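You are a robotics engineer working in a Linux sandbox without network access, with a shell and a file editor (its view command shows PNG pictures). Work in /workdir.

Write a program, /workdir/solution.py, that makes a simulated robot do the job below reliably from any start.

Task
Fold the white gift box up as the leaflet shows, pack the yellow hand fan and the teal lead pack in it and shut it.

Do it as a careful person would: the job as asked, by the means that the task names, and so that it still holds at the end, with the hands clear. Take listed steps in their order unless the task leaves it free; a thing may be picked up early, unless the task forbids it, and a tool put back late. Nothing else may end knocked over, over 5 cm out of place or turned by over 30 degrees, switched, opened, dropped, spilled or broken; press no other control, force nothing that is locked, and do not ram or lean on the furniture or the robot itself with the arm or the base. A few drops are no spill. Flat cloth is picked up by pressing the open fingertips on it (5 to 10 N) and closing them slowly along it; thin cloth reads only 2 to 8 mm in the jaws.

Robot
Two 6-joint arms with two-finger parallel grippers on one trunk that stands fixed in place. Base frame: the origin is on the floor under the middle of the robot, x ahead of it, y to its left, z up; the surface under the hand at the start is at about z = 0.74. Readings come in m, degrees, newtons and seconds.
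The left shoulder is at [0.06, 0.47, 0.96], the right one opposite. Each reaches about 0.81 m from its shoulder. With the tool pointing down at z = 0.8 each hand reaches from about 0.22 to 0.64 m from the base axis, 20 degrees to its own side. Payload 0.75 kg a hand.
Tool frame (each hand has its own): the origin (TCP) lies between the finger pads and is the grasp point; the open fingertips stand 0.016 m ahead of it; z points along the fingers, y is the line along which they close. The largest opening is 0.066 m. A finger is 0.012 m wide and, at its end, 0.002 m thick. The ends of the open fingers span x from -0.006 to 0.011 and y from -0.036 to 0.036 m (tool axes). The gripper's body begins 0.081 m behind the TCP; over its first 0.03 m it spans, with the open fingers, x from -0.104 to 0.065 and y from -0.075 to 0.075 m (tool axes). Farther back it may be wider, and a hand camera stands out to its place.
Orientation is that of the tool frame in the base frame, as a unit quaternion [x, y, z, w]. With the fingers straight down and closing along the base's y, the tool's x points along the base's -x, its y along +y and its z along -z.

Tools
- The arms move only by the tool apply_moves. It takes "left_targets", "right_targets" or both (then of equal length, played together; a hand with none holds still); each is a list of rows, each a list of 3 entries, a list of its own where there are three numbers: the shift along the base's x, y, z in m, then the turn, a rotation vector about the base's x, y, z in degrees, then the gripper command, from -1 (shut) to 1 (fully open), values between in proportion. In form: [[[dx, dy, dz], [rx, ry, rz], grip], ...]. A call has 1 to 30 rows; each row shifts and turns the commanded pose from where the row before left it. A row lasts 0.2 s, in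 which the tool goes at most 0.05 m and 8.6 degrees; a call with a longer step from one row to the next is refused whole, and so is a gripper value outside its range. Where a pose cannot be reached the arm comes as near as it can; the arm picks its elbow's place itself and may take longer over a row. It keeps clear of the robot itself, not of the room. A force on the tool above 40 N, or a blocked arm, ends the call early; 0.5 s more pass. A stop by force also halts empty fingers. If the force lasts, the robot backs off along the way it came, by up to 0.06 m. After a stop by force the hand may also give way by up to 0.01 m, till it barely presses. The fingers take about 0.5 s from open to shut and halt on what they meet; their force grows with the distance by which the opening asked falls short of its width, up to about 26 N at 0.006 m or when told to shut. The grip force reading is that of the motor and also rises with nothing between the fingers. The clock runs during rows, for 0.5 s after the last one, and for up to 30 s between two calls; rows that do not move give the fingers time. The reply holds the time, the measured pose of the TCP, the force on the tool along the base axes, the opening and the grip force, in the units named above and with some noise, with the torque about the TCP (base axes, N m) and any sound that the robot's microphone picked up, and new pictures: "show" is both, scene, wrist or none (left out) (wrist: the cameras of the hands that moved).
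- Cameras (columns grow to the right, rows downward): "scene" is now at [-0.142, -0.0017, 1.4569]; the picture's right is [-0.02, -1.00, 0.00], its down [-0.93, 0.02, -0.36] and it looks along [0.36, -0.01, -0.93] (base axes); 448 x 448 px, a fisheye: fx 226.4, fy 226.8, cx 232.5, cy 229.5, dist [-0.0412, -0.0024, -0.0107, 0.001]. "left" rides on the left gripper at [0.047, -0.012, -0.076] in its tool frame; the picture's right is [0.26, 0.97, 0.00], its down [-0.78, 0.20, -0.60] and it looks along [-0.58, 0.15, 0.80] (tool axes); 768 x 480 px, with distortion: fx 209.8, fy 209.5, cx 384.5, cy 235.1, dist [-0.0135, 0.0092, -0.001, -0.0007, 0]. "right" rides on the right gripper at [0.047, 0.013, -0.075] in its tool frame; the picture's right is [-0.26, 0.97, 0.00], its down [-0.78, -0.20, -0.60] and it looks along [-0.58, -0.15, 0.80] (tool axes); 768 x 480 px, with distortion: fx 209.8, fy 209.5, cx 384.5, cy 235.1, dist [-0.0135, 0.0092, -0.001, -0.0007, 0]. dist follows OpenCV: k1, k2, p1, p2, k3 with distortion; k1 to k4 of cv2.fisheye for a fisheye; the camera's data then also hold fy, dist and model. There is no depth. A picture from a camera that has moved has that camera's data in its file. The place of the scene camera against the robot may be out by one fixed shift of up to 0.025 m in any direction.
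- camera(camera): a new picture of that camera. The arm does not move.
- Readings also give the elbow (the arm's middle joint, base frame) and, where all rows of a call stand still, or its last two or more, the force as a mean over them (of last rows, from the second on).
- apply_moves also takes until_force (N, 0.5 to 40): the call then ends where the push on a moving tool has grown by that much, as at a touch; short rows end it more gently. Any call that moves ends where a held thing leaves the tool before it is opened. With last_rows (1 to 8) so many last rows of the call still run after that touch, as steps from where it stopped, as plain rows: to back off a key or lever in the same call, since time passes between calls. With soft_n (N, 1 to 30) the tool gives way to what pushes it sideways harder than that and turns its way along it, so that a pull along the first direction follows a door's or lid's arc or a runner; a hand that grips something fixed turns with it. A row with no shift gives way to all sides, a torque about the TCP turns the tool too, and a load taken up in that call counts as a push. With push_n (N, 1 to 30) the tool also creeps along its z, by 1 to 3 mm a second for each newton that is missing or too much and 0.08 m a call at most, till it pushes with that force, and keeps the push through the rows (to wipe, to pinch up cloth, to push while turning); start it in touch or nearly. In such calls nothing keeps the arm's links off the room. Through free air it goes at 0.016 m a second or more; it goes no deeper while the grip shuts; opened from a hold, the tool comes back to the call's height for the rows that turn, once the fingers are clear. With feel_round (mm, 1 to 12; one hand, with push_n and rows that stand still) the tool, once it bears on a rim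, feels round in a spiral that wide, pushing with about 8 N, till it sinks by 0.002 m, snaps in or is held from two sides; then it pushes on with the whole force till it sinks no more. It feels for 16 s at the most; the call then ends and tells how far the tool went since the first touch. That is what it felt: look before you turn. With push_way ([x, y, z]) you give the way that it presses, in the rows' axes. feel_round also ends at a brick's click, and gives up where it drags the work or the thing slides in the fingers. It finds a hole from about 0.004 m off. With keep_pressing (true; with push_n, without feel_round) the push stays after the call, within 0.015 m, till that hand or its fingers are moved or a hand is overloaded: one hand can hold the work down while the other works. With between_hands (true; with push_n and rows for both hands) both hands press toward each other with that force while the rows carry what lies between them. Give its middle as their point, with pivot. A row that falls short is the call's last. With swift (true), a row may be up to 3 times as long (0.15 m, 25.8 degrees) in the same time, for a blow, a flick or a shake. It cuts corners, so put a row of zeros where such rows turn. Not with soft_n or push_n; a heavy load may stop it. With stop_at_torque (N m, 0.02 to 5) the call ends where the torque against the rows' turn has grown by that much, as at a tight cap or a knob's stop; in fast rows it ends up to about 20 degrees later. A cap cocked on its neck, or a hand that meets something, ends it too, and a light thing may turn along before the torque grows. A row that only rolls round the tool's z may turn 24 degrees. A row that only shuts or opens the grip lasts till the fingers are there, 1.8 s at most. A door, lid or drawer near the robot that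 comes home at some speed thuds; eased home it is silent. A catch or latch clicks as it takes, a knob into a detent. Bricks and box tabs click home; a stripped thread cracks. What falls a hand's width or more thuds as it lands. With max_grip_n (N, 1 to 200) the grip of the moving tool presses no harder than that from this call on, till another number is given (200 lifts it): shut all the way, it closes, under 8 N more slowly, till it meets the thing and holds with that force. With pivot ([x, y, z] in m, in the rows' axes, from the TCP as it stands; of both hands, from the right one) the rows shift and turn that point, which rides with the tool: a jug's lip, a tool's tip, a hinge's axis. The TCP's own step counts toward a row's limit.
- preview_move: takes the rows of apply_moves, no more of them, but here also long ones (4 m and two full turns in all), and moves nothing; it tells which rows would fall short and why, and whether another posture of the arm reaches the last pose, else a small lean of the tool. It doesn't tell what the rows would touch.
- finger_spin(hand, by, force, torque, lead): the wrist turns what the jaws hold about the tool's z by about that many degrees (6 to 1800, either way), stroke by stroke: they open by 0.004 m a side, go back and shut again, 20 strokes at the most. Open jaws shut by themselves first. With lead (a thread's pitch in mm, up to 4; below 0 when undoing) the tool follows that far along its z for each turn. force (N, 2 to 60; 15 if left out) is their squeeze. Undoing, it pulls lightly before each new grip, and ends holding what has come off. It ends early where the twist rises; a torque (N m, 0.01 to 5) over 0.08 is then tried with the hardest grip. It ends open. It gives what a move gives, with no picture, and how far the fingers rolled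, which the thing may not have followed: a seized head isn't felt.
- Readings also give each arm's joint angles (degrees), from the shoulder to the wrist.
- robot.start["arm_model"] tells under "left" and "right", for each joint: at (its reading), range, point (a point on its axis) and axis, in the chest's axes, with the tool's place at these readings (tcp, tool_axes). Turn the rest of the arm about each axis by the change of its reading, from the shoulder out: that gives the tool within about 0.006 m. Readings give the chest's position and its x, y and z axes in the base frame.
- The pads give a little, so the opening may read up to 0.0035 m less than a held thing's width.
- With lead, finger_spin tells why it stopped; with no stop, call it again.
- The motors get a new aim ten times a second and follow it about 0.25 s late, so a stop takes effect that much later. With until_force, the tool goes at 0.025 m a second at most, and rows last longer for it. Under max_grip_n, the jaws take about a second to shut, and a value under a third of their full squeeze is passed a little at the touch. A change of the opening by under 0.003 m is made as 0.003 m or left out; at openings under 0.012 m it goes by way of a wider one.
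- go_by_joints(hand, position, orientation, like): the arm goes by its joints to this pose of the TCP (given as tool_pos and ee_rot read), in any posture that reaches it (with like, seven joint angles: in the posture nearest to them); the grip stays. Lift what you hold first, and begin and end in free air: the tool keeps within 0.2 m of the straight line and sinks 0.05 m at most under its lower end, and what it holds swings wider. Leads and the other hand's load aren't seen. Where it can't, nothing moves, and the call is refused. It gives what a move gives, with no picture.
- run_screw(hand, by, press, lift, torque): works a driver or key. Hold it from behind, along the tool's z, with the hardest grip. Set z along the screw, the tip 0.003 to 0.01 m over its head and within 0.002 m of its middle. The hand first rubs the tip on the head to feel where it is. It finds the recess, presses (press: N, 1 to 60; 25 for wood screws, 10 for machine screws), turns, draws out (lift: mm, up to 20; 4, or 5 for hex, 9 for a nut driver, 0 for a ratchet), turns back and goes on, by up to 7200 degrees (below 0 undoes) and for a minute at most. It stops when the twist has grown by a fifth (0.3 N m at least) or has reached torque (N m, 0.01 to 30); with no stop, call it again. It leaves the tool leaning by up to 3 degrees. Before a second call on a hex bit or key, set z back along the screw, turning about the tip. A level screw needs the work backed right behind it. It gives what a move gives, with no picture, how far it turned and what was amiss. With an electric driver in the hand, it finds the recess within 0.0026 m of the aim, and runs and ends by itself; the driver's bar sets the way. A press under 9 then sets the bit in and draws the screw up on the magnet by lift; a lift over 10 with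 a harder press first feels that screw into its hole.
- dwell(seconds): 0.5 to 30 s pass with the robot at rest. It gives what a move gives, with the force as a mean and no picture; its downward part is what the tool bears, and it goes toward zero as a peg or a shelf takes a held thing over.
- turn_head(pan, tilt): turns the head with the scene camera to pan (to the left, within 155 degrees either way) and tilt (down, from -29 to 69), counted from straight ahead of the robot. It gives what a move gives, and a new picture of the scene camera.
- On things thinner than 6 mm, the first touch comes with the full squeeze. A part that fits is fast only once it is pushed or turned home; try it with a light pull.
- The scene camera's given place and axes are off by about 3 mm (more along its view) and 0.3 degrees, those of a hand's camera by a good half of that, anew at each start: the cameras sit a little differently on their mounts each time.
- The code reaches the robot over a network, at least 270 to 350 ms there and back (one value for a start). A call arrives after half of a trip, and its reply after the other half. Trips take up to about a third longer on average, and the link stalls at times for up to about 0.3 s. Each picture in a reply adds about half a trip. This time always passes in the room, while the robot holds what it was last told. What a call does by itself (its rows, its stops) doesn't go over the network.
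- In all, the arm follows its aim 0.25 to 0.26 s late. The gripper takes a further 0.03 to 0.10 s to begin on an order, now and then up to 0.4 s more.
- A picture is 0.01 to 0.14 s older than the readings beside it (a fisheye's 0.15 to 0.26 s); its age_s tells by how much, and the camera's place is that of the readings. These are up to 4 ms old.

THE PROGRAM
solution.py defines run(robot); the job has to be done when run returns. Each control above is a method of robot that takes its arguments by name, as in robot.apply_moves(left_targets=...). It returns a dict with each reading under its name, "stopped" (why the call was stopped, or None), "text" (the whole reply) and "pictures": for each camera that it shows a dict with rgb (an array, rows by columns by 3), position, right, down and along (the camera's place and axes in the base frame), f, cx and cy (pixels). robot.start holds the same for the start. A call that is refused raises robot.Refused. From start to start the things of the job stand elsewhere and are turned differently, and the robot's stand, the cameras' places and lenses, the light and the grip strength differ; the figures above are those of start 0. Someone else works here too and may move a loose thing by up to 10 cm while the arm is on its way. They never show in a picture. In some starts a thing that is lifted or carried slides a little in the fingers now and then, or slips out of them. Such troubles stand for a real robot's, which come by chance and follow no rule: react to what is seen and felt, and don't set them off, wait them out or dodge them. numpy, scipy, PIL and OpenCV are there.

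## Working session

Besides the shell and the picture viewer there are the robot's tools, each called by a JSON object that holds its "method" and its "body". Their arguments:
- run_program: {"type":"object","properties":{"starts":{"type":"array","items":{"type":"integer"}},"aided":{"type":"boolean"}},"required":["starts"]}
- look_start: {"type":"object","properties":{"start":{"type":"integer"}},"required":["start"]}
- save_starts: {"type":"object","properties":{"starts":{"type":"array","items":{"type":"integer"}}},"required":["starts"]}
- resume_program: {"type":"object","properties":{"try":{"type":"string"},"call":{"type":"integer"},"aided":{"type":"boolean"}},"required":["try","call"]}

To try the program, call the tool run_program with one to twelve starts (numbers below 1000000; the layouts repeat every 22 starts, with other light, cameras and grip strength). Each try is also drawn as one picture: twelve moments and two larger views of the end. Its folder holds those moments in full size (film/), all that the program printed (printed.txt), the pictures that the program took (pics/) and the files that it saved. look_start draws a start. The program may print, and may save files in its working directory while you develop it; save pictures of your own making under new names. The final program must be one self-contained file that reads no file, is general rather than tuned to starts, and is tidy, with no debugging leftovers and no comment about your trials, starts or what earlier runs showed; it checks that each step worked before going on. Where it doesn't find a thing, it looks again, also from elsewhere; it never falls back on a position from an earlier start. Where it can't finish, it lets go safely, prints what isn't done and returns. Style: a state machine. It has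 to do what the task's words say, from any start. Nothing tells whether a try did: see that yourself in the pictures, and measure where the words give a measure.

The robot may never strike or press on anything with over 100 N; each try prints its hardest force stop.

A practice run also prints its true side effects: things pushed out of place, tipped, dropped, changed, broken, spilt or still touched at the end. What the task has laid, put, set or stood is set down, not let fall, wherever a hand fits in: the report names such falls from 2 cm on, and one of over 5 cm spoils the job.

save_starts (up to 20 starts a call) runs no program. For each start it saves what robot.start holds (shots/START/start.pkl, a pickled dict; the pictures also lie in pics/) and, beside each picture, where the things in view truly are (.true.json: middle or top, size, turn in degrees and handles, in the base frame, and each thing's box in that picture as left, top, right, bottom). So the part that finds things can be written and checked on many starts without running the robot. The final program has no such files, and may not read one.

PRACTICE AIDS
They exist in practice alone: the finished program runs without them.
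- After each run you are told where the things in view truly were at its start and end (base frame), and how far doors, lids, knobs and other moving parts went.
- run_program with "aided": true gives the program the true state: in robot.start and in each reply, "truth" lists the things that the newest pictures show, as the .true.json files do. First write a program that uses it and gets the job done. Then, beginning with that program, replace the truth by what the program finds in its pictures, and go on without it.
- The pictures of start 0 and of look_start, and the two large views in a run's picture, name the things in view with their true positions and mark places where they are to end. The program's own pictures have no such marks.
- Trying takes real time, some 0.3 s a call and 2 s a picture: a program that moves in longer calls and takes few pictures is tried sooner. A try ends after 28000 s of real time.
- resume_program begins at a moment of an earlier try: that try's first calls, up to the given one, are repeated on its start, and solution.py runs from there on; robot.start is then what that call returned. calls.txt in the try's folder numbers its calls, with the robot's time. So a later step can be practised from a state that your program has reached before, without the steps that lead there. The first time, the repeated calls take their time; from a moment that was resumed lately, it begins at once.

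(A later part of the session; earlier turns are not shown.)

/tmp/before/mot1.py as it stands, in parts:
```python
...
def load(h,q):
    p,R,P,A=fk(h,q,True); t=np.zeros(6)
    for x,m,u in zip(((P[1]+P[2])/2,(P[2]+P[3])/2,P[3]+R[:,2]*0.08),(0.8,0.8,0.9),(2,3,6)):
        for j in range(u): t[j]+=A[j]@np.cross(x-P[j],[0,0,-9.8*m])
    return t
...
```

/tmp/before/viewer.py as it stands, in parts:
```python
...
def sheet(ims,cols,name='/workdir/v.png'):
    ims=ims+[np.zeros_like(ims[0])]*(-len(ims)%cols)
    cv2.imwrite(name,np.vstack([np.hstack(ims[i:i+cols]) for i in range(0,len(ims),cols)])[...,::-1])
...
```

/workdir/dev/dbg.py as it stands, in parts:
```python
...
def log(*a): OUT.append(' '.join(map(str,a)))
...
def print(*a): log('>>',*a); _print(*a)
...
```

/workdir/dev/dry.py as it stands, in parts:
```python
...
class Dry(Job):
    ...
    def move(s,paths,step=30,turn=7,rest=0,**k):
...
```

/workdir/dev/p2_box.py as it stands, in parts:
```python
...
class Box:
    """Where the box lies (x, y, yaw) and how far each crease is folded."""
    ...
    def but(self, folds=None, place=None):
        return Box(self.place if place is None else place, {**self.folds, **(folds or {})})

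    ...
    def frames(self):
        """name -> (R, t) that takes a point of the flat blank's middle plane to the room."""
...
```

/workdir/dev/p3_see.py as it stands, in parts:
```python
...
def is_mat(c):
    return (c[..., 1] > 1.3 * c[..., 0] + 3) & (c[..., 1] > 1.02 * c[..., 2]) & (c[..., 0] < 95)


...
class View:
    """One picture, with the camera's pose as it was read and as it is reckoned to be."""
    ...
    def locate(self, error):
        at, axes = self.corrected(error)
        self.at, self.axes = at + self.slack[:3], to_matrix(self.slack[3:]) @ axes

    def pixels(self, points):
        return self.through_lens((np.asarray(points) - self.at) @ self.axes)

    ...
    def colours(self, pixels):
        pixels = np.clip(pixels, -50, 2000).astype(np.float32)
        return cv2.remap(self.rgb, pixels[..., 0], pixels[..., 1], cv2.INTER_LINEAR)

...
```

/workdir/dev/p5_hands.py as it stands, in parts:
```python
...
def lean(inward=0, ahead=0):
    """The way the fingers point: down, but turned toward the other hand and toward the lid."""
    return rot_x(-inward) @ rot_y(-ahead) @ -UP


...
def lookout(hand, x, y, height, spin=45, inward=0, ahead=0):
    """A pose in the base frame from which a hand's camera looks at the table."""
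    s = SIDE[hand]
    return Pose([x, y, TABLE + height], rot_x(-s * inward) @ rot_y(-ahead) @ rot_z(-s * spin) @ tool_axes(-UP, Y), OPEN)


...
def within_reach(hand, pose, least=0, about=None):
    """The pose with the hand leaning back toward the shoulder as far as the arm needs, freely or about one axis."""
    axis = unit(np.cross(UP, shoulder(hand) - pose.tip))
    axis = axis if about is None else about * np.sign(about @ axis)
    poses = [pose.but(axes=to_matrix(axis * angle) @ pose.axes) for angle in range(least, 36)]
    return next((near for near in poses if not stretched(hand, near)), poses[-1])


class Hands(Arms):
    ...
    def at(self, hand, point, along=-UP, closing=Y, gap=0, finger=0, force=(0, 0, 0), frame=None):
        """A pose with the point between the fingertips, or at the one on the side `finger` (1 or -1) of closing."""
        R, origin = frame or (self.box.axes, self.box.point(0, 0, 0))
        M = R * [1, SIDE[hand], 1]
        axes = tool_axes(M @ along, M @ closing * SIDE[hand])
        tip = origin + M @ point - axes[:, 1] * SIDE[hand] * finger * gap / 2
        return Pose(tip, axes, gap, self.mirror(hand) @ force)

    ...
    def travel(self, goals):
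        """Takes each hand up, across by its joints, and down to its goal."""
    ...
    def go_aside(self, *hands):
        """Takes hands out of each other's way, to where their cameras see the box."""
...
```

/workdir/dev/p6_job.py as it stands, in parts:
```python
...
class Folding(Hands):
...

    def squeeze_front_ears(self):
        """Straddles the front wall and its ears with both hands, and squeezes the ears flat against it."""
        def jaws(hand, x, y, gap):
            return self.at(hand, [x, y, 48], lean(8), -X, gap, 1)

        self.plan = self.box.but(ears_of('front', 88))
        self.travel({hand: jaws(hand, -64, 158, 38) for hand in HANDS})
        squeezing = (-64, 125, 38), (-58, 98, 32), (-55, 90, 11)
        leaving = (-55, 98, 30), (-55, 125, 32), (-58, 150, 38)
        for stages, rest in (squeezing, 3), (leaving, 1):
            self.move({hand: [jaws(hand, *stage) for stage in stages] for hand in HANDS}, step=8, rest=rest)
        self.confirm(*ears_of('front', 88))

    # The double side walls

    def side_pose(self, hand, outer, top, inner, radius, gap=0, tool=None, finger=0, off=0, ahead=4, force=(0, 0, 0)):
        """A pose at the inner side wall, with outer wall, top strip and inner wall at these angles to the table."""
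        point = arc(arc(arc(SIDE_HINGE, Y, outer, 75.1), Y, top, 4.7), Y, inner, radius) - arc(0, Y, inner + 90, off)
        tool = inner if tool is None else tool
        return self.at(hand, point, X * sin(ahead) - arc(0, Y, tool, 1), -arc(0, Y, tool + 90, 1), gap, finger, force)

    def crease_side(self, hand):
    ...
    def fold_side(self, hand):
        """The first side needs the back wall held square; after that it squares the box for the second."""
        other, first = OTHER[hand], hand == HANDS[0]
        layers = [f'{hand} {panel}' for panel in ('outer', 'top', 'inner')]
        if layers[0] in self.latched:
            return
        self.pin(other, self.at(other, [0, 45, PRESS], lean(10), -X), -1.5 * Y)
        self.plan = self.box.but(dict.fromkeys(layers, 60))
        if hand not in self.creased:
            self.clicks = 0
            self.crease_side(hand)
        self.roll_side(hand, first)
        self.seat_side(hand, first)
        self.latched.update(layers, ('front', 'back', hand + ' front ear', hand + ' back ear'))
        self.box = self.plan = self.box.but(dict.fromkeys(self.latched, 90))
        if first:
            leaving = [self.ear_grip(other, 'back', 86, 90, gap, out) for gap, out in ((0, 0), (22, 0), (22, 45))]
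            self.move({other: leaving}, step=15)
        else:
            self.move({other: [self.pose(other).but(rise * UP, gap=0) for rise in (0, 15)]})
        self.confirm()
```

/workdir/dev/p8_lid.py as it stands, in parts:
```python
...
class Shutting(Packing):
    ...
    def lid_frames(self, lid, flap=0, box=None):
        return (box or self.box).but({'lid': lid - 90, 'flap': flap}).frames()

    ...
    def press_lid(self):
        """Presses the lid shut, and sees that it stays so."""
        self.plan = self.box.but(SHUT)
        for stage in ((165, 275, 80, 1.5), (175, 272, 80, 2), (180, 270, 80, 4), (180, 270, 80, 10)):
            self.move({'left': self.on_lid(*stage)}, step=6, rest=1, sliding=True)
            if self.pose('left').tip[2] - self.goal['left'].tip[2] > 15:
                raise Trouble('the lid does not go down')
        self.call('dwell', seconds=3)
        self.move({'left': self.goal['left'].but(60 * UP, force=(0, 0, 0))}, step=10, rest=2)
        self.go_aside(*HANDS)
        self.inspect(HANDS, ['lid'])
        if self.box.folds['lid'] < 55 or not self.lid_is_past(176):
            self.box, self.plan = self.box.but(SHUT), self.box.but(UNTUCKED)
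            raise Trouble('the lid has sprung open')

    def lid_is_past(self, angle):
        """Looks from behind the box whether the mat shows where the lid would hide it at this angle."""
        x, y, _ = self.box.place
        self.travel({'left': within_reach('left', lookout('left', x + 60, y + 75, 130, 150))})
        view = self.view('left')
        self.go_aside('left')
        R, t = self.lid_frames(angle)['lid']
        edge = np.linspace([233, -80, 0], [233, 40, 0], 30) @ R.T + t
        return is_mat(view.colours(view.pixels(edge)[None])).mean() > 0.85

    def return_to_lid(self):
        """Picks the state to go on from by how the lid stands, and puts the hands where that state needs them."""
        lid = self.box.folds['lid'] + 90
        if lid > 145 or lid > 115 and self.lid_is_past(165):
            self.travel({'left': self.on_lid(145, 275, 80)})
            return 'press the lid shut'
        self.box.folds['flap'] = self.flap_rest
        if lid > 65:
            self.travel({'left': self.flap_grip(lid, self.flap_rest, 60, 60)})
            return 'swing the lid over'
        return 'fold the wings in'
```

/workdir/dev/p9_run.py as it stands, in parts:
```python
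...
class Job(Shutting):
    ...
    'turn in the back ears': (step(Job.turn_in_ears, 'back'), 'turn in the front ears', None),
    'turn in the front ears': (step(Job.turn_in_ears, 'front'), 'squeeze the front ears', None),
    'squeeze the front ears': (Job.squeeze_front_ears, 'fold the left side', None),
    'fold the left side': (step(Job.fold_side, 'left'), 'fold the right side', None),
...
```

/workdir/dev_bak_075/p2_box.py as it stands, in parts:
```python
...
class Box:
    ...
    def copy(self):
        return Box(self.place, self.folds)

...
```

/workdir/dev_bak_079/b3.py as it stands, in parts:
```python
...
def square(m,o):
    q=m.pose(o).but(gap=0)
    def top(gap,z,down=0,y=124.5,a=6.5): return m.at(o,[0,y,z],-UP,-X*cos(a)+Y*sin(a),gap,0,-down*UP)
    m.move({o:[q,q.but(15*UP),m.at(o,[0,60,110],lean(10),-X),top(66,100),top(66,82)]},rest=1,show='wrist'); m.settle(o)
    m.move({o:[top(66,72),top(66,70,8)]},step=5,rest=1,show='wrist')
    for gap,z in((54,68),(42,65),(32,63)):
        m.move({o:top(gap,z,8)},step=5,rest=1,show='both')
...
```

```bash
cd /workdir && awk '/== turn in the front ears/{f=1} /== fold the right side/{f=0} f' runs/092_start144/dbg.txt | cut -c1-200
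```

```text
== turn in the front ears 146 t318
#149 pinch_ears<turn_in_ea l e[-1 -1  0] w1.1 r e[-1  2 -1] w1.1 | 
#150 turn_in_ea l e[ 0 -1 -1] w1.1 r e[ 0  2 -1] w1.1 | box=(385,-12,-3.0,0) front=88 lfe=79 rfe=80
#151 turn_in_ea l e[ 2  0 -1] w1.1 | back=79 lfe=128 rfe=82
#152 turn_in_ea l e[ 1 -2  0] w1.1 | lfe=71
#153 turn_in_ea r e[1 0 1] w1.1 | back=77 rfe=133
#154 turn_in_ea r e[2 2 2] w1.1 | box=(387,-12,-3.0,1) front=86 rfe=73
#155 turn_in_ea l e[1 0 0] r e[2 2 2] | lfe=66 rfe=69
  insp(320+18145* 320+18149 257+18081) 158 t353 [397.  -5.  -2.] err [0.6 1.  0. ] front=86/86 back=75/77 lid=-87/-89 lfe=73/66 lbe=84/81 lw=89/89 rfe=72/69 rbe=82/80 rw=85/82
== squeeze the front ears 158 t353
#160 squeeze_fr l e[1 1 0] r e[ 0  4 -3] | back=75 box=(387,-30,-4.0,0) front=90 lfe=146 rfe=169
#161 squeeze_fr l e[0 0 0] r e[-1  1  1] | box=(377,-75,1.0,1) front=86 lfe=81 rfe=133
#162 travel<confirm | back=73 box=(354,-90,-2.0,0) front=74 lid=-78 rfe=91
  insp(117+17213 240+17678* 239+17673) 165 t373 [366. -84.  -1.] err [ 2.9  0.5 -0.5] front=84/74 back=71/73 lid=-77/-78 lfe=87/81 lbe=80/80 lw=86/89 rfe=93/91 rbe=82/79 rw=84/81
== fold the left side 165 t373
#167 hold<pin r e[0 2 0] | 
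  insp(110+7158* 111+7158) 168 t383 [368. -83.  -1.] err [ 5.   1.7 -0.2] front=84/74 back=73/73 lid=-79/-78 lfe=87/80 lbe=80/80 lw=86/89 rfe=93/91 rbe=82/79 rw=82/81
#170 scoop<crease_sid l e[-3 -2  0] | 
#171 scoop<crease_sid l e[-1  0 -1] | li=47 lo=2 lt=14
#172 scoop<crease_sid l e[4 3 0] | li=73 lo=0 lt=6
#173 scoop<crease_sid l e[4 0 2] w1.1 | li=79 lo=2
#174 crease_sid<fold_side l e[ 0  3 -2] w1.1 | lbe=88 lfe=88 li=7 lo=87 lt=-3
#175 crease_sid<fold_side l e[4 3 2] | lbe=85 lfe=85 li=29 lo=76 lt=0
#176 crease_sid<fold_side l e[4 3 2] w1.4 | lbe=88 lfe=88 li=8 lo=86 lt=3
#177 crease_sid<fold_side l e[ 3 -1  3] w1.4 | box=(352,-89,-1.0,0) lbe=81 lfe=81 li=6 lo=8 lt=93
#178 crease_sid<fold_side l e[2 1 1] | li=21 lo=32 lt=48
#179 crease_sid<fold_side l e[2 2 2] | 
#180 roll_side<fold_side l e[1 1 2] | 
#181 roll_side<fold_side l e[1 1 1] | li=36 lo=46 lt=53
#182 let_go<square_bac r e[-1 -1 -2] | 
  look(157) 184 t428 [362. -83.  -0.] err [ 0.8  0.8 -0.5] front=74/74 back=70/73 lid=-76/-78 lfe=87/81 lbe=81/81 lw=88/89 rfe=94/91 rbe=83/79 rw=82/81
#186 pinch_ears<square_bac r e[0 0 0] w1.1 | rbe=82
#187 square_bac<roll_side r e[0 2 0] w1.1 | back=90 box=(354,-91,-2.0,0) lbe=86 rbe=85
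#188 square_bac<roll_side r e[-6  0 -1] w1.1 | back=92 box=(351,-90,-3.0,0) lbe=88
#189 roll_side<fold_side l e[2 1 2] | box=(347,-91,-1.0,1) lfe=88 li=32 lo=86 lt=48 rbe=87
#190 roll_side<fold_side l e[1 1 0] | lt=51
#191 roll_side<fold_side l e[ 1 -2  2] | box=(345,-92,-1.0,0) lbe=90 li=38 lo=89 lt=57
#192 roll_side<fold_side l e[ 2 -1  3] | lfe=91 li=62
#193 roll_side<fold_side l e[ 2 -3  4] | li=90 lt=55
  !! 194 stopped in row 3 (left hand): the held thing left the tool; the commanded pose is now the measured one []
#197 roll_side<fold_side l e[ 3 -4  7] | lfe=89 li=110 lt=48
#198 roll_side<fold_side l e[ 2 -5  6] | li=116
#199 seat_side<fold_side l e[ 2 -5  6] | box=(344,-88,-2.0,0)
#200 seat_side<fold_side l e[ 2 -2  6] w7.6 | li=124 lt=51
#201 seat_side<fold_side l e[ 0 -2  5] w6.5 | lt=54
#202 ease_back_<seat_side r e[-3  0 -2] w1.1 | box=(342,-89,-1.0,0)
#203 seat_side<fold_side l e[-1 -1  8] w6.5 | li=121 lt=58
#204 seat_side<fold_side l e[ 2 -2  3] | back=90 box=(344,-86,-2.0,1) li=115 lt=51 rbe=85
#205 seat_side<fold_side l e[ 2 -2  2] | box=(345,-84,-3.0,2) li=117 ro=2
#206 seat_side<fold_side l e[4 0 3] w5.4 | box=(347,-86,-3.0,3) li=124 lt=56
#207 seat_side<fold_side l e[ 2 -1  3] w5.6 | 
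#208 ease_back_<seat_side r e[-1  0 -1] w1.1 | box=(344,-87,-2.0,3) li=122
#209 seat_side<fold_side l e[-8 -1  5] w5.4 | box=(340,-89,0.0,0) lt=59 rbe=87 ro=0
#210 seat_side<fold_side l e[ 1 -4  4] | li=114 lt=54
#211 seat_side<fold_side l e[ 2 -2  5] | box=(345,-85,-2.0,3) li=117 lt=52 rbe=85 ro=3
#212 seat_side<fold_side l e[4 0 5] w5.4 | box=(347,-86,-2.0,3) li=123 lt=57
#213 seat_side<fold_side l e[ 2 -1  4] w5.6 | 
#214 ease_back_<seat_side r e[0 0 2] w1.1 | box=(345,-86,-2.0,3)
#215 seat_side<fold_side l e[-6  1  5] w5.4 | box=(340,-87,-1.0,0) li=119 lt=61 ro=0
#216 seat_side<fold_side l e[0 1 1] | li=116 lt=58
#217 seat_side<fold_side l e[1 0 1] | box=(344,-84,-3.0,2) li=112 ro=2
#218 seat_side<fold_side l e[3 1 3] w5.4 | li=120 lt=60
#219 seat_side<fold_side l e[1 0 3] w5.4 | box=(344,-86,-3.0,3)
#220 ease_back_<seat_side r e[-2  0 -1] w1.1 | box=(342,-87,-2.0,4) lt=58
#221 seat_side<fold_side l e[-8 -1  5] w5.2 | back=88 box=(339,-88,-1.0,0) rbe=87 ro=0
#222 seat_side<fold_side l e[1 3 1] | li=117 lt=61
>> Trouble in "fold the left side": the left side wall did not click.
#225 back_off<take_stock l e[1 3 1] r e[0 0 0] | back=85 box=(340,-83,-2.0,0) li=104 rbe=80
#226 back_off<take_stock l e[5 1 0] r e[-1  0  0] | box=(323,-79,5.0,22) front=81 li=73 lo=86 lt=48 rbe=70
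#227 travel<back_off | lbe=81 lfe=81 li=66 lo=51 lt=42
  insp(381+24513 364+24501 373+24563*) 231 t507 [340. -72.   4.] err [ 7.8  1.7 -1.9] front=74/81 back=64/85 lid=-94/-78 lfe=87/81 lbe=82/81 lw=81/88 lo=52/51 lt=30/42 li=85/66 rfe=94/91 rbe=83/70 rw=
#232 travel<take_wing | back=80 lid=-80
#234 take_wing<regroup r e[-2  0 -5] w1.1 | rw=88
#235 carry<regroup r e[ 0  2 -5] w1.1 | back=77 box=(377,-14,-1.0,3) rw=85
#236 carry<regroup r e[ 1  2 -1] w1.1 | box=(375,-15,-1.0,4)
#237 carry<regroup r e[ 0  2 -1] | box=(375,-16,-1.0,0) rw=83
#238 travel<confirm r e[ -2   4 -10] | 
  insp(247+17234* 248+17227) 241 t530 [385.  -9.   0.] err [1.3 1.9 0. ] front=79/81 back=77/77 lid=-81/-80 lfe=87/81 lbe=83/80 lw=89/88 lo=50/50 lt=36/42 li=74/66 rfe=95/91 rbe=81/70 rw=84/83
== fold the left side 241 t530
#243 hold<pin r e[-2 -1  0] | 
  insp(97+7046* 97+7046) 244 t538 [386.  -8.   0.] err [1.9 2.7 0. ] front=79/81 back=77/77 lid=-81/-80 lfe=87/81 lbe=83/80 lw=90/88 lo=50/50 lt=38/42 li=70/66 rfe=95/91 rbe=81/70 rw=83/82
#245 roll_side<fold_side l e[ 1 -1  2] | 
#246 roll_side<fold_side l e[-1  0  0] | 
#247 let_go<square_bac r e[-1  0  2] | 
  look(167) 249 t551 [384.  -9.   0.] err [-0.1  1.4  0.1] front=80/81 back=75/77 lid=-79/-80 lfe=87/81 lbe=86/80 lw=86/88 lo=49/50 lt=38/42 li=70/66 rfe=97/91 rbe=81/70 rw=83/82
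#251 pinch_ears<square_bac r e[-1  0 -2] w1.1 | rbe=80
#252 square_bac<roll_side r e[-1  1  0] w1.1 | back=89 box=(377,-16,-2.0,1) lbe=86 lo=48 rbe=85
#253 square_bac<roll_side r e[-9 -2 -2] w1.1 | box=(370,-13,-3.0,0)
#254 roll_side<fold_side l e[1 1 0] | box=(367,-14,-2.0,0) lbe=90 lfe=90 lo=90
#255 roll_side<fold_side l e[ 0 -1  2] | box=(358,-18,2.0,0) rbe=89
#256 roll_side<fold_side l e[-2 -2  0] | 
#257 roll_side<fold_side l e[ 1 -2  1] | li=74 lt=50
#258 roll_side<fold_side l e[-1 -1  2] | li=89 lt=60
#259 roll_side<fold_side l e[-1 -2  2] | li=100 lt=63
#260 roll_side<fold_side l e[-1 -2  2] | li=108 lt=65
#261 seat_side<fold_side l e[-2 -2  0] | lt=69
#262 seat_side<fold_side l e[ 0 -2  1] w5.9 | box=(358,-16,1.0,0) li=111
#263 seat_side<fold_side l e[-3 -1  0] w5.8 | box=(356,-16,1.0,0)
#264 ease_back_<seat_side r e[-2  0 -2] w1.1 | rbe=87
#265 seat_side<fold_side l e[-4 -1  6] w5.9 | box=(354,-16,1.0,0) li=106 lt=75
#266 seat_side<fold_side l e[-3  3 -2] | li=103
#267 seat_side<fold_side l e[0 1 0] | 
#268 seat_side<fold_side l e[1 0 2] w5.8 | 
#269 seat_side<fold_side l e[0 0 2] w5.8 | li=105
#270 ease_back_<seat_side r e[-2  1 -1] w1.1 | back=86
#271 seat_side<fold_side l e[-5 -1 12] w5.8 | box=(351,-16,2.0,0) li=95 lt=85
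#272 seat_side<fold_side l e[-3  1  0] | li=100 lt=79
#273 seat_side<fold_side l e[-1  1  1] | 
#274 seat_side<fold_side l e[0 0 1] w5.9 | li=102
#275 seat_side<fold_side l e[0 0 1] w5.8 | 
#276 ease_back_<seat_side r e[-2  1  0] w1.1 | back=88
  !! 277 None ['heard: click, click']
#277 seat_side<fold_side l e[ 0 -1 14] w5.8 | li=92 lt=88
#278 seat_side<fold_side l e[0 0 2] | box=(361,-10,-4.0,0) rbe=82
#279 seat_side<fold_side l e[0 0 0] | box=(366,-9,-7.0,0) rbe=79
#280 fold_side r e[-1  0  1] | back=90 box=(382,-10,-7.0,0)
  insp(208+17670* 210+17668) 283 t611 [391.  -3.  -6.] err [ 0.1  1.4 -0.3] lid=-82/-80 lw=91/88 rfe=96/91 rbe=81/80 rw=89/82
```

```bash
cd /workdir && cat > dev/q12.py <<'EOF'
"""box shift in squeeze_front_ears"""
import sys,glob,pickle,numpy as np
for run in sys.argv[1:]:
  o=[]
  for d in sorted(glob.glob(f'/workdir/runs/{run}*_start*')):
    try: L=pickle.load(open(d+'/log.pkl','rb'))
    except Exception: continue
    k=[i for i,l in enumerate(L) if l['tag'].startswith('squeeze_fr') and l['tb']]
    if len(k)<2: continue
    a,b,c=L[k[0]-1],L[k[0]],L[k[1]]
    o.append('%s:%d/%d(%d,%d>%d,%d)'%(d.split('start')[1],b['tb'][1]-a['tb'][1],c['tb'][1]-a['tb'][1],a['tf']['left front ear'],a['tf']['right front ear'],b['tf']['left front ear'],b['tf']['right front ear']))
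  print(run,*o)
EOF
python3 dev/q12.py 075 079 081 083 084 085 086 087 090 091 092; ls runs/092_start144/pics | tail -22; cat dev/sheet.py
```

```text
075 22:4/6(67,67>165,159) 23:7/13(68,67>165,156) 24:3/3(67,67>163,160) 25:2/3(68,67>162,162) 26:8/14(68,63>166,154) 27:-5/-17(68,67>156,165) 30:9/17(68,68>166,157) 32:-2/-4(68,68>160,162) 34:-6/-10(67,68>158,165) 35:4/6(68,66>165,160) 36:9/14(68,67>167,156) 37:-1/-2(68,66>161,164)
079 44:0/-3(68,66>161,164) 45:3/7(68,67>163,159) 46:3/4(68,68>163,159) 47:5/9(69,67>165,159) 48:1/3(68,65>163,161) 49:8/14(69,66>164,155) 50:3/5(67,67>165,160) 51:-5/-8(67,68>159,165) 52:4/7(68,67>164,160) 53:7/11(68,67>165,157) 54:-3/-5(68,67>160,164) 55:7/9(68,66>166,157)
081 68:-2/-5(68,67>161,162) 70:7/12(69,65>165,157) 71:2/4(68,66>163,161) 72:1/1(68,64>163,161) 73:0/0(67,68>163,162) 74:-4/-13(68,68>160,165) 75:5/6(68,66>164,160) 76:-2/-2(67,67>161,163) 77:7/10(68,67>166,158) 78:4/5(68,67>165,161)
083 85:-1/-4(68,67>161,164)
084 44:9/19(68,66>165,157) 58:8/15(68,67>167,156) 60:-1/-4(68,66>159,164) 62:-2/-2(67,67>162,162) 72:-2/-6(67,68>162,164) 76:-2/-3(67,67>161,162) 78:5/12(69,65>166,157) 85:-3/-7(68,67>160,165)
085 100:-2/-4(67,67>161,163) 101:11/24(69,65>167,154) 102:-3/-4(68,66>163,164) 103:3/6(68,66>164,162) 92:9/21(68,65>166,156) 93:5/7(68,66>165,160) 94:4/8(68,67>165,159) 95:2/3(68,68>164,160) 96:2/6(68,67>163,162) 97:2/7(68,67>164,162) 98:4/6(67,68>165,160) 99:-2/-4(68,68>161,165)
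086 100:-3/-4(67,68>161,163) 102:2/6(67,68>165,159) 104:-6/-13(68,68>157,166) 105:-1/0(68,68>162,163) 106:7/15(66,67>165,156) 107:1/2(69,68>162,162) 108:2/3(68,67>164,161) 109:-7/-12(67,67>154,164) 39:-1/0(68,68>161,163) 42:8/13(68,66>167,157) 47:2/4(68,68>163,163) 99:3/4(68,67>164,162)
087 100:4/6(67,67>165,157) 102:2/2(68,68>165,168) 104:0/-2(68,68>161,163) 108:8/14(68,67>166,156) 110:2/1(68,65>164,161) 111:29/52(67,68>169,95) 112:5/11(67,67>166,158) 113:0/0(68,67>162,162) 114:2/5(67,66>163,160) 115:2/3(68,66>165,161) 42:8/15(68,66>167,157) 99:1/0(68,67>162,163)
090 110:0/-1(68,65>162,162) 113:-2/-2(68,68>169,164) 115:-3/-1(68,67>161,164) 116:4/12(67,67>166,160) 117:-9/-15(68,68>151,165) 118:2/6(68,68>164,162) 119:0/0(68,68>162,163) 120:-1/-1(68,67>161,161) 121:4/4(68,67>164,160) 122:-5/-10(67,67>159,165) 123:-1/0(68,67>161,164) 42:9/13(68,66>167,152)
091 124:1/1(68,67>162,163) 125:12/23(68,65>167,154) 126:0/-2(68,66>163,164) 127:2/2(68,68>163,162) 128:1/3(67,68>164,162) 129:-2/-1(67,68>161,164) 130:0/2(67,67>162,162) 131:2/5(68,66>164,161) 132:-2/-4(68,66>161,164) 133:3/6(68,68>164,161) 134:0/0(67,69>162,161) 135:2/4(68,67>163,162)
092 136:3/4(68,64>163,160) 137:-3/-4(68,67>161,164) 138:-6/-13(68,66>158,165) 139:5/8(68,66>165,159) 140:5/8(68,67>166,159) 141:6/12(68,67>166,158) 142:-2/-3(67,68>161,163) 143:1/2(68,67>164,161) 144:-18/-63(66,68>146,169) 145:10/25(68,67>167,155) 150:7/14(66,68>167,155) 153:3/6(68,66>162,160)
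493_right.json
493_right.png
503_left.json
503_left.png
504_right.json
504_right.png
507_left.json
507_left.png
514_scene.json
514_scene.png
515_left.json
515_left.png
516_right.json
516_right.png
518_left.json
518_left.png
529_left.json
529_left.png
530_right.json
530_right.png
532_left.json
532_left.png
import sys,glob
from PIL import Image, ImageDraw
import numpy as np
run=sorted(glob.glob('/workdir/runs/'+sys.argv[1]+'*'))[-1]; cols=int(sys.argv[2]); sc=float(sys.argv[3])
fs=[]
for a in sys.argv[4:]:
    fs+=sorted(f for f in glob.glob(f'{run}/pics/*{a}*.png'))
w,h=int(768*sc),int(480*sc)
W=Image.new('RGB',(w*cols,h*((len(fs)-1)//cols+1)))
for i,f in enumerate(fs):
    im=Image.open(f)
    if 'scene' in f: im=im.crop((112,70,352,220))
    else: im=im.rotate(180)
    im=im.resize((w,h),Image.BICUBIC); im=Image.fromarray((255*(np.array(im)/255)**0.75).astype(np.uint8))
    ImageDraw.Draw(im).text((4,4),f.split('/')[-1][:-4],fill=(255,255,0)); W.paste(im,(i%cols*w,i//cols*h))
W.save('/workdir/v.png'); print(len(fs))
```

```bash
cd /workdir && ls runs/092_start144/pics/*_left.png | tail -9; cat dev/ov.py; ls dev/q*.py; head -30 dev/q6.py
```

```text
runs/092_start144/pics/481_left.png
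runs/092_start144/pics/484_left.png
runs/092_start144/pics/492_left.png
runs/092_start144/pics/503_left.png
runs/092_start144/pics/507_left.png
runs/092_start144/pics/515_left.png
runs/092_start144/pics/518_left.png
runs/092_start144/pics/529_left.png
runs/092_start144/pics/532_left.png
"""ov.py RUN n[:hand].. : wrist picture of call n with the model drawn in (gauge-corrected truth)"""
import sys,glob
exec(open('/workdir/dev/viewer.py').read().split("if __name__")[0])
L=pickle.load(open(sorted(glob.glob(f'/workdir/runs/{sys.argv[1]}*'))[-1]+'/log.pkl','rb')); ims=[]
for a in sys.argv[2:]:
    n,_,c=a.partition(':'); l=[l for l in L if l['n']==int(n)][0]
    for h in l['r']['pictures']:
        if c and h[0]!=c[0]: continue
        v=View(h,l['r']); v.locate(l['error'][h]); st=pickle.loads(l['state']); b=Box(**st['box']) if 'own' in c or l['tb'] is None else logged(l)[0]
        im=(255*(l['r']['pictures'][h]['rgb']/255)**.75).astype(np.uint8); k=2 if 'z' not in c else 4; im=cv2.resize(im,None,fx=k,fy=k,interpolation=cv2.INTER_CUBIC)
        if 'raw' not in c:
          for p in model_edges(v,b.frames())[2]: cv2.circle(im,tuple(np.round((p+.5)*k-.5).astype(int)),1,(255,0,0),-1)
        if h=='scene': im=cv2.resize(im[70*k:270*k,72*k:392*k],(768,480))
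        else:
            im=im[::-1,::-1]
            im=cv2.resize(im,(768,480),interpolation=cv2.INTER_AREA) if 'z' not in c else cv2.resize(im[130*k:370*k,192*k:576*k],(768,480),interpolation=cv2.INTER_AREA)
        im=im.copy(); cv2.putText(im,f"{n} {h} {l['tag']}",(3,14),0,.5,(255,255,0)); ims.append(im)
sheet(ims,min(2,len(ims)))
dev/q1.py
dev/q10.py
dev/q11.py
dev/q12.py
dev/q2.py
dev/q3.py
dev/q4.py
dev/q5.py
dev/q6.py
dev/q7.py
dev/q8.py
dev/q9.py
import sys,glob,re,collections
for a in sys.argv[1:]:
    H=collections.defaultdict(list)
    for d in sorted(glob.glob(f'/workdir/runs/{a}_*')):
        run=collections.Counter()
        for l in open(d+'/dbg.txt'):
            m=re.search(r'MISSED scoop<(\w+)',l)
            if m: run[m.group(1)]+=1
            m=re.match(r'#\d+ scoop<(\w+).* w\d',l)
            if m: H[m.group(1)].append(run.pop(m.group(1),0))
    print(a,{k:dict(sorted(collections.Counter(v).items())) for k,v in H.items()})
```

```bash
cd /workdir && cat > dev/q13.py <<'EOF'
"""lid_is_past: share of mat along the lid's edge for several angles; draws given runs"""
import sys,glob
exec(open('/workdir/dev/viewer.py').read().split("if __name__")[0])
ims=[]
for d in sorted(sum((glob.glob(f'/workdir/runs/{a}*') for a in sys.argv[1].split(',')),[])):
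    try: L=pickle.load(open(d+'/log.pkl','rb'))
    except Exception: continue
    for l in L:
        if l['control']=='camera' and 'lid_is_pas' in l['tag'] and l['r']['pictures']:
            v=View('left',l['r']); v.locate(l['error']['left']); b=Box(**pickle.loads(l['state'])['box']); o=[]
            for ang in(165,170,173,176,178,180,182):
                R,t=b.but({'lid':ang-90,'flap':0}).frames()['lid']; e=np.linspace([233,-80,0],[233,40,0],30)@R.T+t
                o.append('%.2f'%is_mat(v.colours(v.pixels(e)[None])).mean())
                if ang==176: px=v.pixels(e)
            print(d.split('runs/')[1],l['n'],'lid %.1f'%l['tf']['lid'],*o,'back %.0f'%b.folds['back'],b.place.round(),l['tb'])
            if len(sys.argv)>2:
                im=(255*(l['r']['pictures']['left']['rgb']/255)**.75).astype(np.uint8).copy()
                for p in px: cv2.circle(im,tuple(np.round(p).astype(int)),1,(255,0,0),-1)
                ims.append(cv2.resize(im[::-1,::-1][60:420,96:672],(480,300)))
if ims: sheet(ims,2)
EOF
python3 dev/q13.py 092_start144 1; python3 dev/q13.py 091,092
```

```text
092_start144 432 lid 91.3 1.00 1.00 1.00 0.80 0.13 0.00 0.00 back 90 [376.   0.  -0.] (367, -7, -1.0, 0)
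092_start144 455 lid 91.5 1.00 1.00 1.00 0.50 0.13 0.00 0.00 back 90 [376.   1.  -0.] (367, -7, -1.0, 0)
092_start144 466 lid 91.5 1.00 1.00 1.00 0.57 0.13 0.00 0.00 back 90 [376.   1.  -0.] (367, -7, -1.0, 0)
092_start144 480 lid 91.4 1.00 1.00 1.00 1.00 0.13 0.00 0.00 back 90 [376.   2.  -0.] (367, -7, -1.0, 0)
091_start124 327 lid 91.4 1.00 1.00 1.00 1.00 1.00 0.17 0.00 back 90 [384.  -2.  -3.] (385, -1, -2.0, 0)
091_start125 340 lid 91.3 1.00 1.00 1.00 1.00 1.00 0.20 0.00 back 90 [372.   1.   1.] (359, 3, 2.0, 0)
091_start126 357 lid 91.5 1.00 1.00 1.00 1.00 1.00 0.17 0.13 back 90 [388.  -3.  -1.] (394, -10, -1.0, 0)
091_start127 356 lid 91.5 1.00 1.00 1.00 1.00 1.00 0.17 0.10 back 90 [379.  -6.   1.] (378, -10, 1.0, 0)
091_start128 364 lid 91.4 1.00 1.00 1.00 1.00 0.23 0.13 0.00 back 90 [373.  -6.   2.] (372, -2, 2.0, 0)
091_start129 350 lid 91.5 1.00 1.00 1.00 1.00 1.00 0.17 0.00 back 90 [394. -17.  -4.] (399, -13, -4.0, 0)
091_start130 348 lid 91.3 1.00 1.00 1.00 1.00 0.17 0.10 0.00 back 90 [375.  -4.   1.] (378, 1, 2.0, 0)
091_start131 354 lid 89.2 1.00 1.00 1.00 1.00 1.00 0.00 0.00 back 90 [366.  -4.   5.] (362, -7, 5.0, 0)
091_start132 357 lid 91.5 0.00 0.00 1.00 1.00 1.00 0.17 0.00 back 90 [380.  -0.   1.] (377, -1, 1.0, 0)
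091_start133 344 lid 91.4 1.00 1.00 1.00 1.00 1.00 0.17 0.00 back 90 [379.  -6.  -2.] (384, 0, -1.0, 0)
091_start134 329 lid 91.5 1.00 1.00 1.00 1.00 1.00 0.17 0.00 back 90 [395.  -4.  -7.] (393, -1, -6.0, 0)
091_start135 334 lid 91.5 1.00 1.00 1.00 1.00 1.00 0.17 0.00 back 90 [383.  -6.  -1.] (384, -7, -1.0, 0)
092_start136 343 lid 91.3 1.00 1.00 1.00 1.00 1.00 0.13 0.00 back 90 [389.  -3.   1.] (388, -7, 0.0, 0)
092_start137 372 lid 91.2 1.00 1.00 1.00 1.00 1.00 0.17 0.00 back 90 [384.  -5.  -2.] (376, -6, -2.0, 0)
092_start138 367 lid 91.2 1.00 1.00 1.00 1.00 1.00 0.17 0.00 back 90 [382. -12.   0.] (379, -7, 0.0, 0)
092_start139 355 lid 91.2 1.00 1.00 1.00 1.00 1.00 0.17 0.00 back 90 [376.  -3.   1.] (380, -2, 1.0, 0)
092_start140 344 lid 91.5 1.00 1.00 1.00 1.00 1.00 0.17 0.00 back 90 [380.  -4.   0.] (376, -6, 0.0, 0)
092_start141 353 lid 91.5 1.00 1.00 1.00 1.00 1.00 0.17 0.00 back 90 [379.   4.  -1.] (379, 2, -1.0, 0)
092_start142 394 lid 91.3 1.00 1.00 1.00 1.00 1.00 0.13 0.00 back 90 [389. -17.  -3.] (391, -18, -3.0, 0)
092_start143 366 lid 91.5 1.00 1.00 1.00 1.00 1.00 0.20 0.00 back 90 [381.  -0.  -1.] (379, 2, -1.0, 0)
092_start144 432 lid 91.3 1.00 1.00 1.00 0.80 0.13 0.00 0.00 back 90 [376.   0.  -0.] (367, -7, -1.0, 0)
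092_start144 455 lid 91.5 1.00 1.00 1.00 0.50 0.13 0.00 0.00 back 90 [376.   1.  -0.] (367, -7, -1.0, 0)
092_start144 466 lid 91.5 1.00 1.00 1.00 0.57 0.13 0.00 0.00 back 90 [376.   1.  -0.] (367, -7, -1.0, 0)
092_start144 480 lid 91.4 1.00 1.00 1.00 1.00 0.13 0.00 0.00 back 90 [376.   2.  -0.] (367, -7, -1.0, 0)
092_start145 348 lid 91.5 1.00 1.00 1.00 1.00 1.00 0.17 0.00 back 90 [380.  -1.  -2.] (377, 2, -1.0, 0)
092_start150 359 lid 91.3 1.00 1.00 1.00 1.00 1.00 0.13 0.00 back 90 [382.  -1.  -2.] (380, 0, -2.0, 0)
092_start153 342 lid 91.5 1.00 1.00 1.00 1.00 1.00 0.17 0.13 back 90 [379.  -1.  -2.] (374, -3, -2.0, 0)
```

View /workdir/v.png

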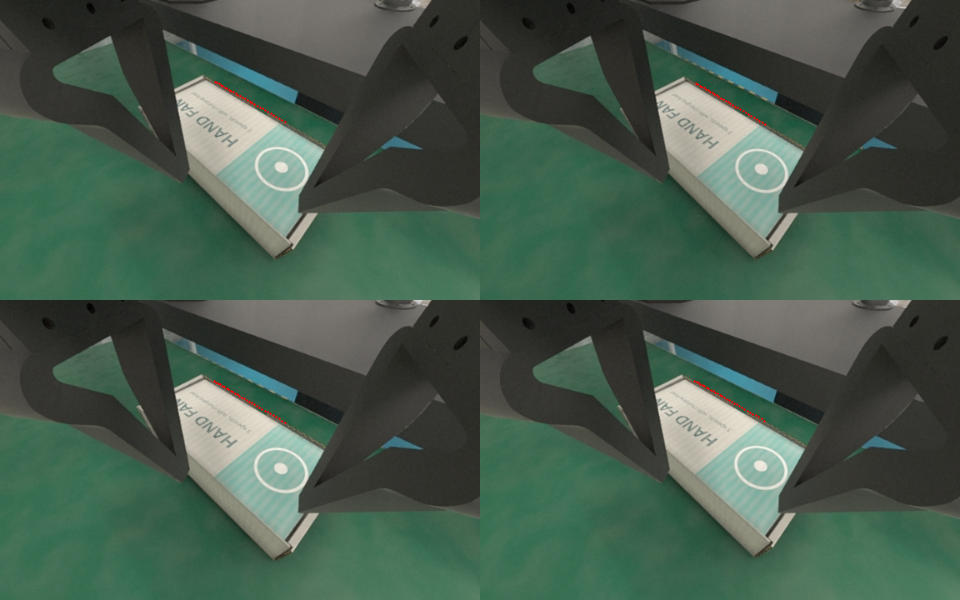

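```bash
cd /workdir && cp -r dev dev_bak_092 && python3 - <<'EOF'
p='dev/p8_lid.py'; s=open(p).read()
old=s[s.index('    def lid_is_past'):s.index('    def return_to_lid')]
new='''    def lid_is_past(self, angle):
        """Looks from behind the box whether the mat shows anywhere that the lid would hide at this angle."""
        def mat_shows(lid):
            R, t = self.lid_frames(lid)['lid']
            edge = np.linspace([233, -80, 0], [233, 40, 0], 30) @ R.T + t
            return is_mat(view.colours(view.pixels(edge)[None])).mean() > 0.85

        x, y, _ = self.box.place
        self.travel({'left': within_reach('left', lookout('left', x + 60, y + 75, 130, 150))})
        view = self.view('left')
        self.go_aside('left')
        return any(map(mat_shows, range(angle, 180)))

'''
s=s.replace(old,new).replace('lid_is_past(176)','lid_is_past(174)')
open(p,'w').write(s)

p='dev/p6_job.py'; s=open(p).read()
old=s[s.index('    def squeeze_front_ears'):s.index('    # The double side walls')]
new='''    def squeeze_front_ear(self, hand):
        """Straddles the front wall and squeezes its ear flat against it, so that the ear comes to stand square."""
        def jaws(*stages):
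            return [self.at(hand, [x, y, 48], lean(8), -X, gap, 1) for x, y, gap in stages]

        self.travel({hand: jaws((-64, 158, 38))[0]})
        self.move({hand: jaws((-64, 125, 38), (-58, 98, 32), (-55, 90, 11))}, step=8, rest=3)
        self.move({hand: jaws((-55, 98, 30), (-55, 125, 32), (-58, 150, 38))}, step=8, rest=1)
        self.box = self.plan = self.box.but({hand + ' front ear': 88})

'''
s=s.replace(old,new)
old='''        self.plan = self.box.but(dict.fromkeys(layers, 60))
        if hand not in self.creased:
            self.clicks = 0
'''
new='''        if self.box.folds[hand + ' front ear'] < 80 or hand not in self.creased:
            self.squeeze_front_ear(hand)
        self.plan = self.box.but(dict.fromkeys(layers, 60))
        if hand not in self.creased:
            self.clicks = 0
'''
new='''        if hand not in self.creased:
            self.squeeze_front_ear(hand)
        self.plan = self.box.but(dict.fromkeys(layers, 60))
        if hand not in self.creased:
            self.clicks = 0
'''
assert old in s
s=s.replace(old,'''        self.plan = self.box.but({**dict.fromkeys(layers, 60), hand + ' front ear': 88})
        if hand not in self.creased:
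            self.squeeze_front_ear(hand)
            self.clicks = 0
''').replace("        self.box = self.plan = self.box.but({hand + ' front ear': 88})\n","        self.box.folds[hand + ' front ear'] = 88\n")
open(p,'w').write(s)

p='dev/p9_run.py'; s=open(p).read()
s=s.replace("""'squeeze the front ears', None),
    'squeeze the front ears': (Job.squeeze_front_ears, 'fold the left side', None),""","""'fold the left side', None),""")
open(p,'w').write(s)
EOF
sed -n '/^STATES/,/^}/p' dev/p9_run.py; F=1 dev/dall 2,4 "side"
```

```text
STATES = {
    'find the box': (Job.survey, 'clear the table', None),
    'clear the table': (Job.clear_table, 'centre the flat box', None),
    'centre the flat box': (Job.centre_blank, 'fold the back wall', None),
    'fold the back wall': (Job.fold_back_wall, 'fold the front wall', None),
    'fold the front wall': (Job.fold_front_wall, 'turn in the back ears', None),
    'turn in the back ears': (step(Job.turn_in_ears, 'back'), 'turn in the front ears', None),
    'turn in the front ears': (step(Job.turn_in_ears, 'front'), 'fold the left side', None),
    'fold the left side': (step(Job.fold_side, 'left'), 'fold the right side', None),
    'fold the right side': (step(Job.fold_side, 'right'), 'pack the lead pack', None),
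    'pack the lead pack': (step(Job.pack, LEAD_PACK), 'pack the hand fan', None),
    'pack the hand fan': (step(Job.pack, HAND_FAN), 'fold the wings in', None),
    'fold the wings in': (Job.fold_wings, 'swing the lid over', 'return to the lid'),
    'swing the lid over': (Job.swing_lid, 'tuck the flap in', 'return to the lid'),
    'tuck the flap in': (Job.tuck_flap, 'press the lid shut', 'return to the lid'),
    'press the lid shut': (Job.press_lid, None, 'return to the lid'),
    'return to the lid': (Job.return_to_lid, 'fold the wings in', None),
}
2 (312, 18, 4)
4 (338, -105, 30)
```

```bash
cd /workdir && grep -n "EYES" dev/viewer.py | head -3; sed -i 's/near(S\[.left.\],S\[.right.\],24)/near(S["left"],S["right"],int(os.environ.get("C",24)))/' dev/dry.py; C=60 F=1 dev/dall 2 "side" | grep -i squeeze
```

```text
66:EYES={'f':[-1,0,0.001],'l':[0,1,0.001],'r':[0,-1,0.001],'t':[0,0,1],'a':[-1,0.8,0.8],'b':[-1,-0.8,0.8],'c':[0.6,1,0.7],'k':[1,0,0.001]}
73:            ims+=[draw(b,P,b.axes@EYES[e],text='%d %s'%(i,l['tag']),scale=float(os.environ.get('SC',.8)),centre=b.point(0,0,float(os.environ.get('CZ',80)))) for e in sys.argv[2]]
  101 squeeze_fr<fold_side {Lcam/Rcam: 47.8}
  102 squeeze_fr<fold_side {Lcam/Rcam: 55.1}
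  141 squeeze_fr<fold_side {Lcam/Rcam: 47.8}
  142 squeeze_fr<fold_side {Lcam/Rcam: 55.1}
```

```bash
cd /workdir && ./mr b1
```

```text
(no output)
```

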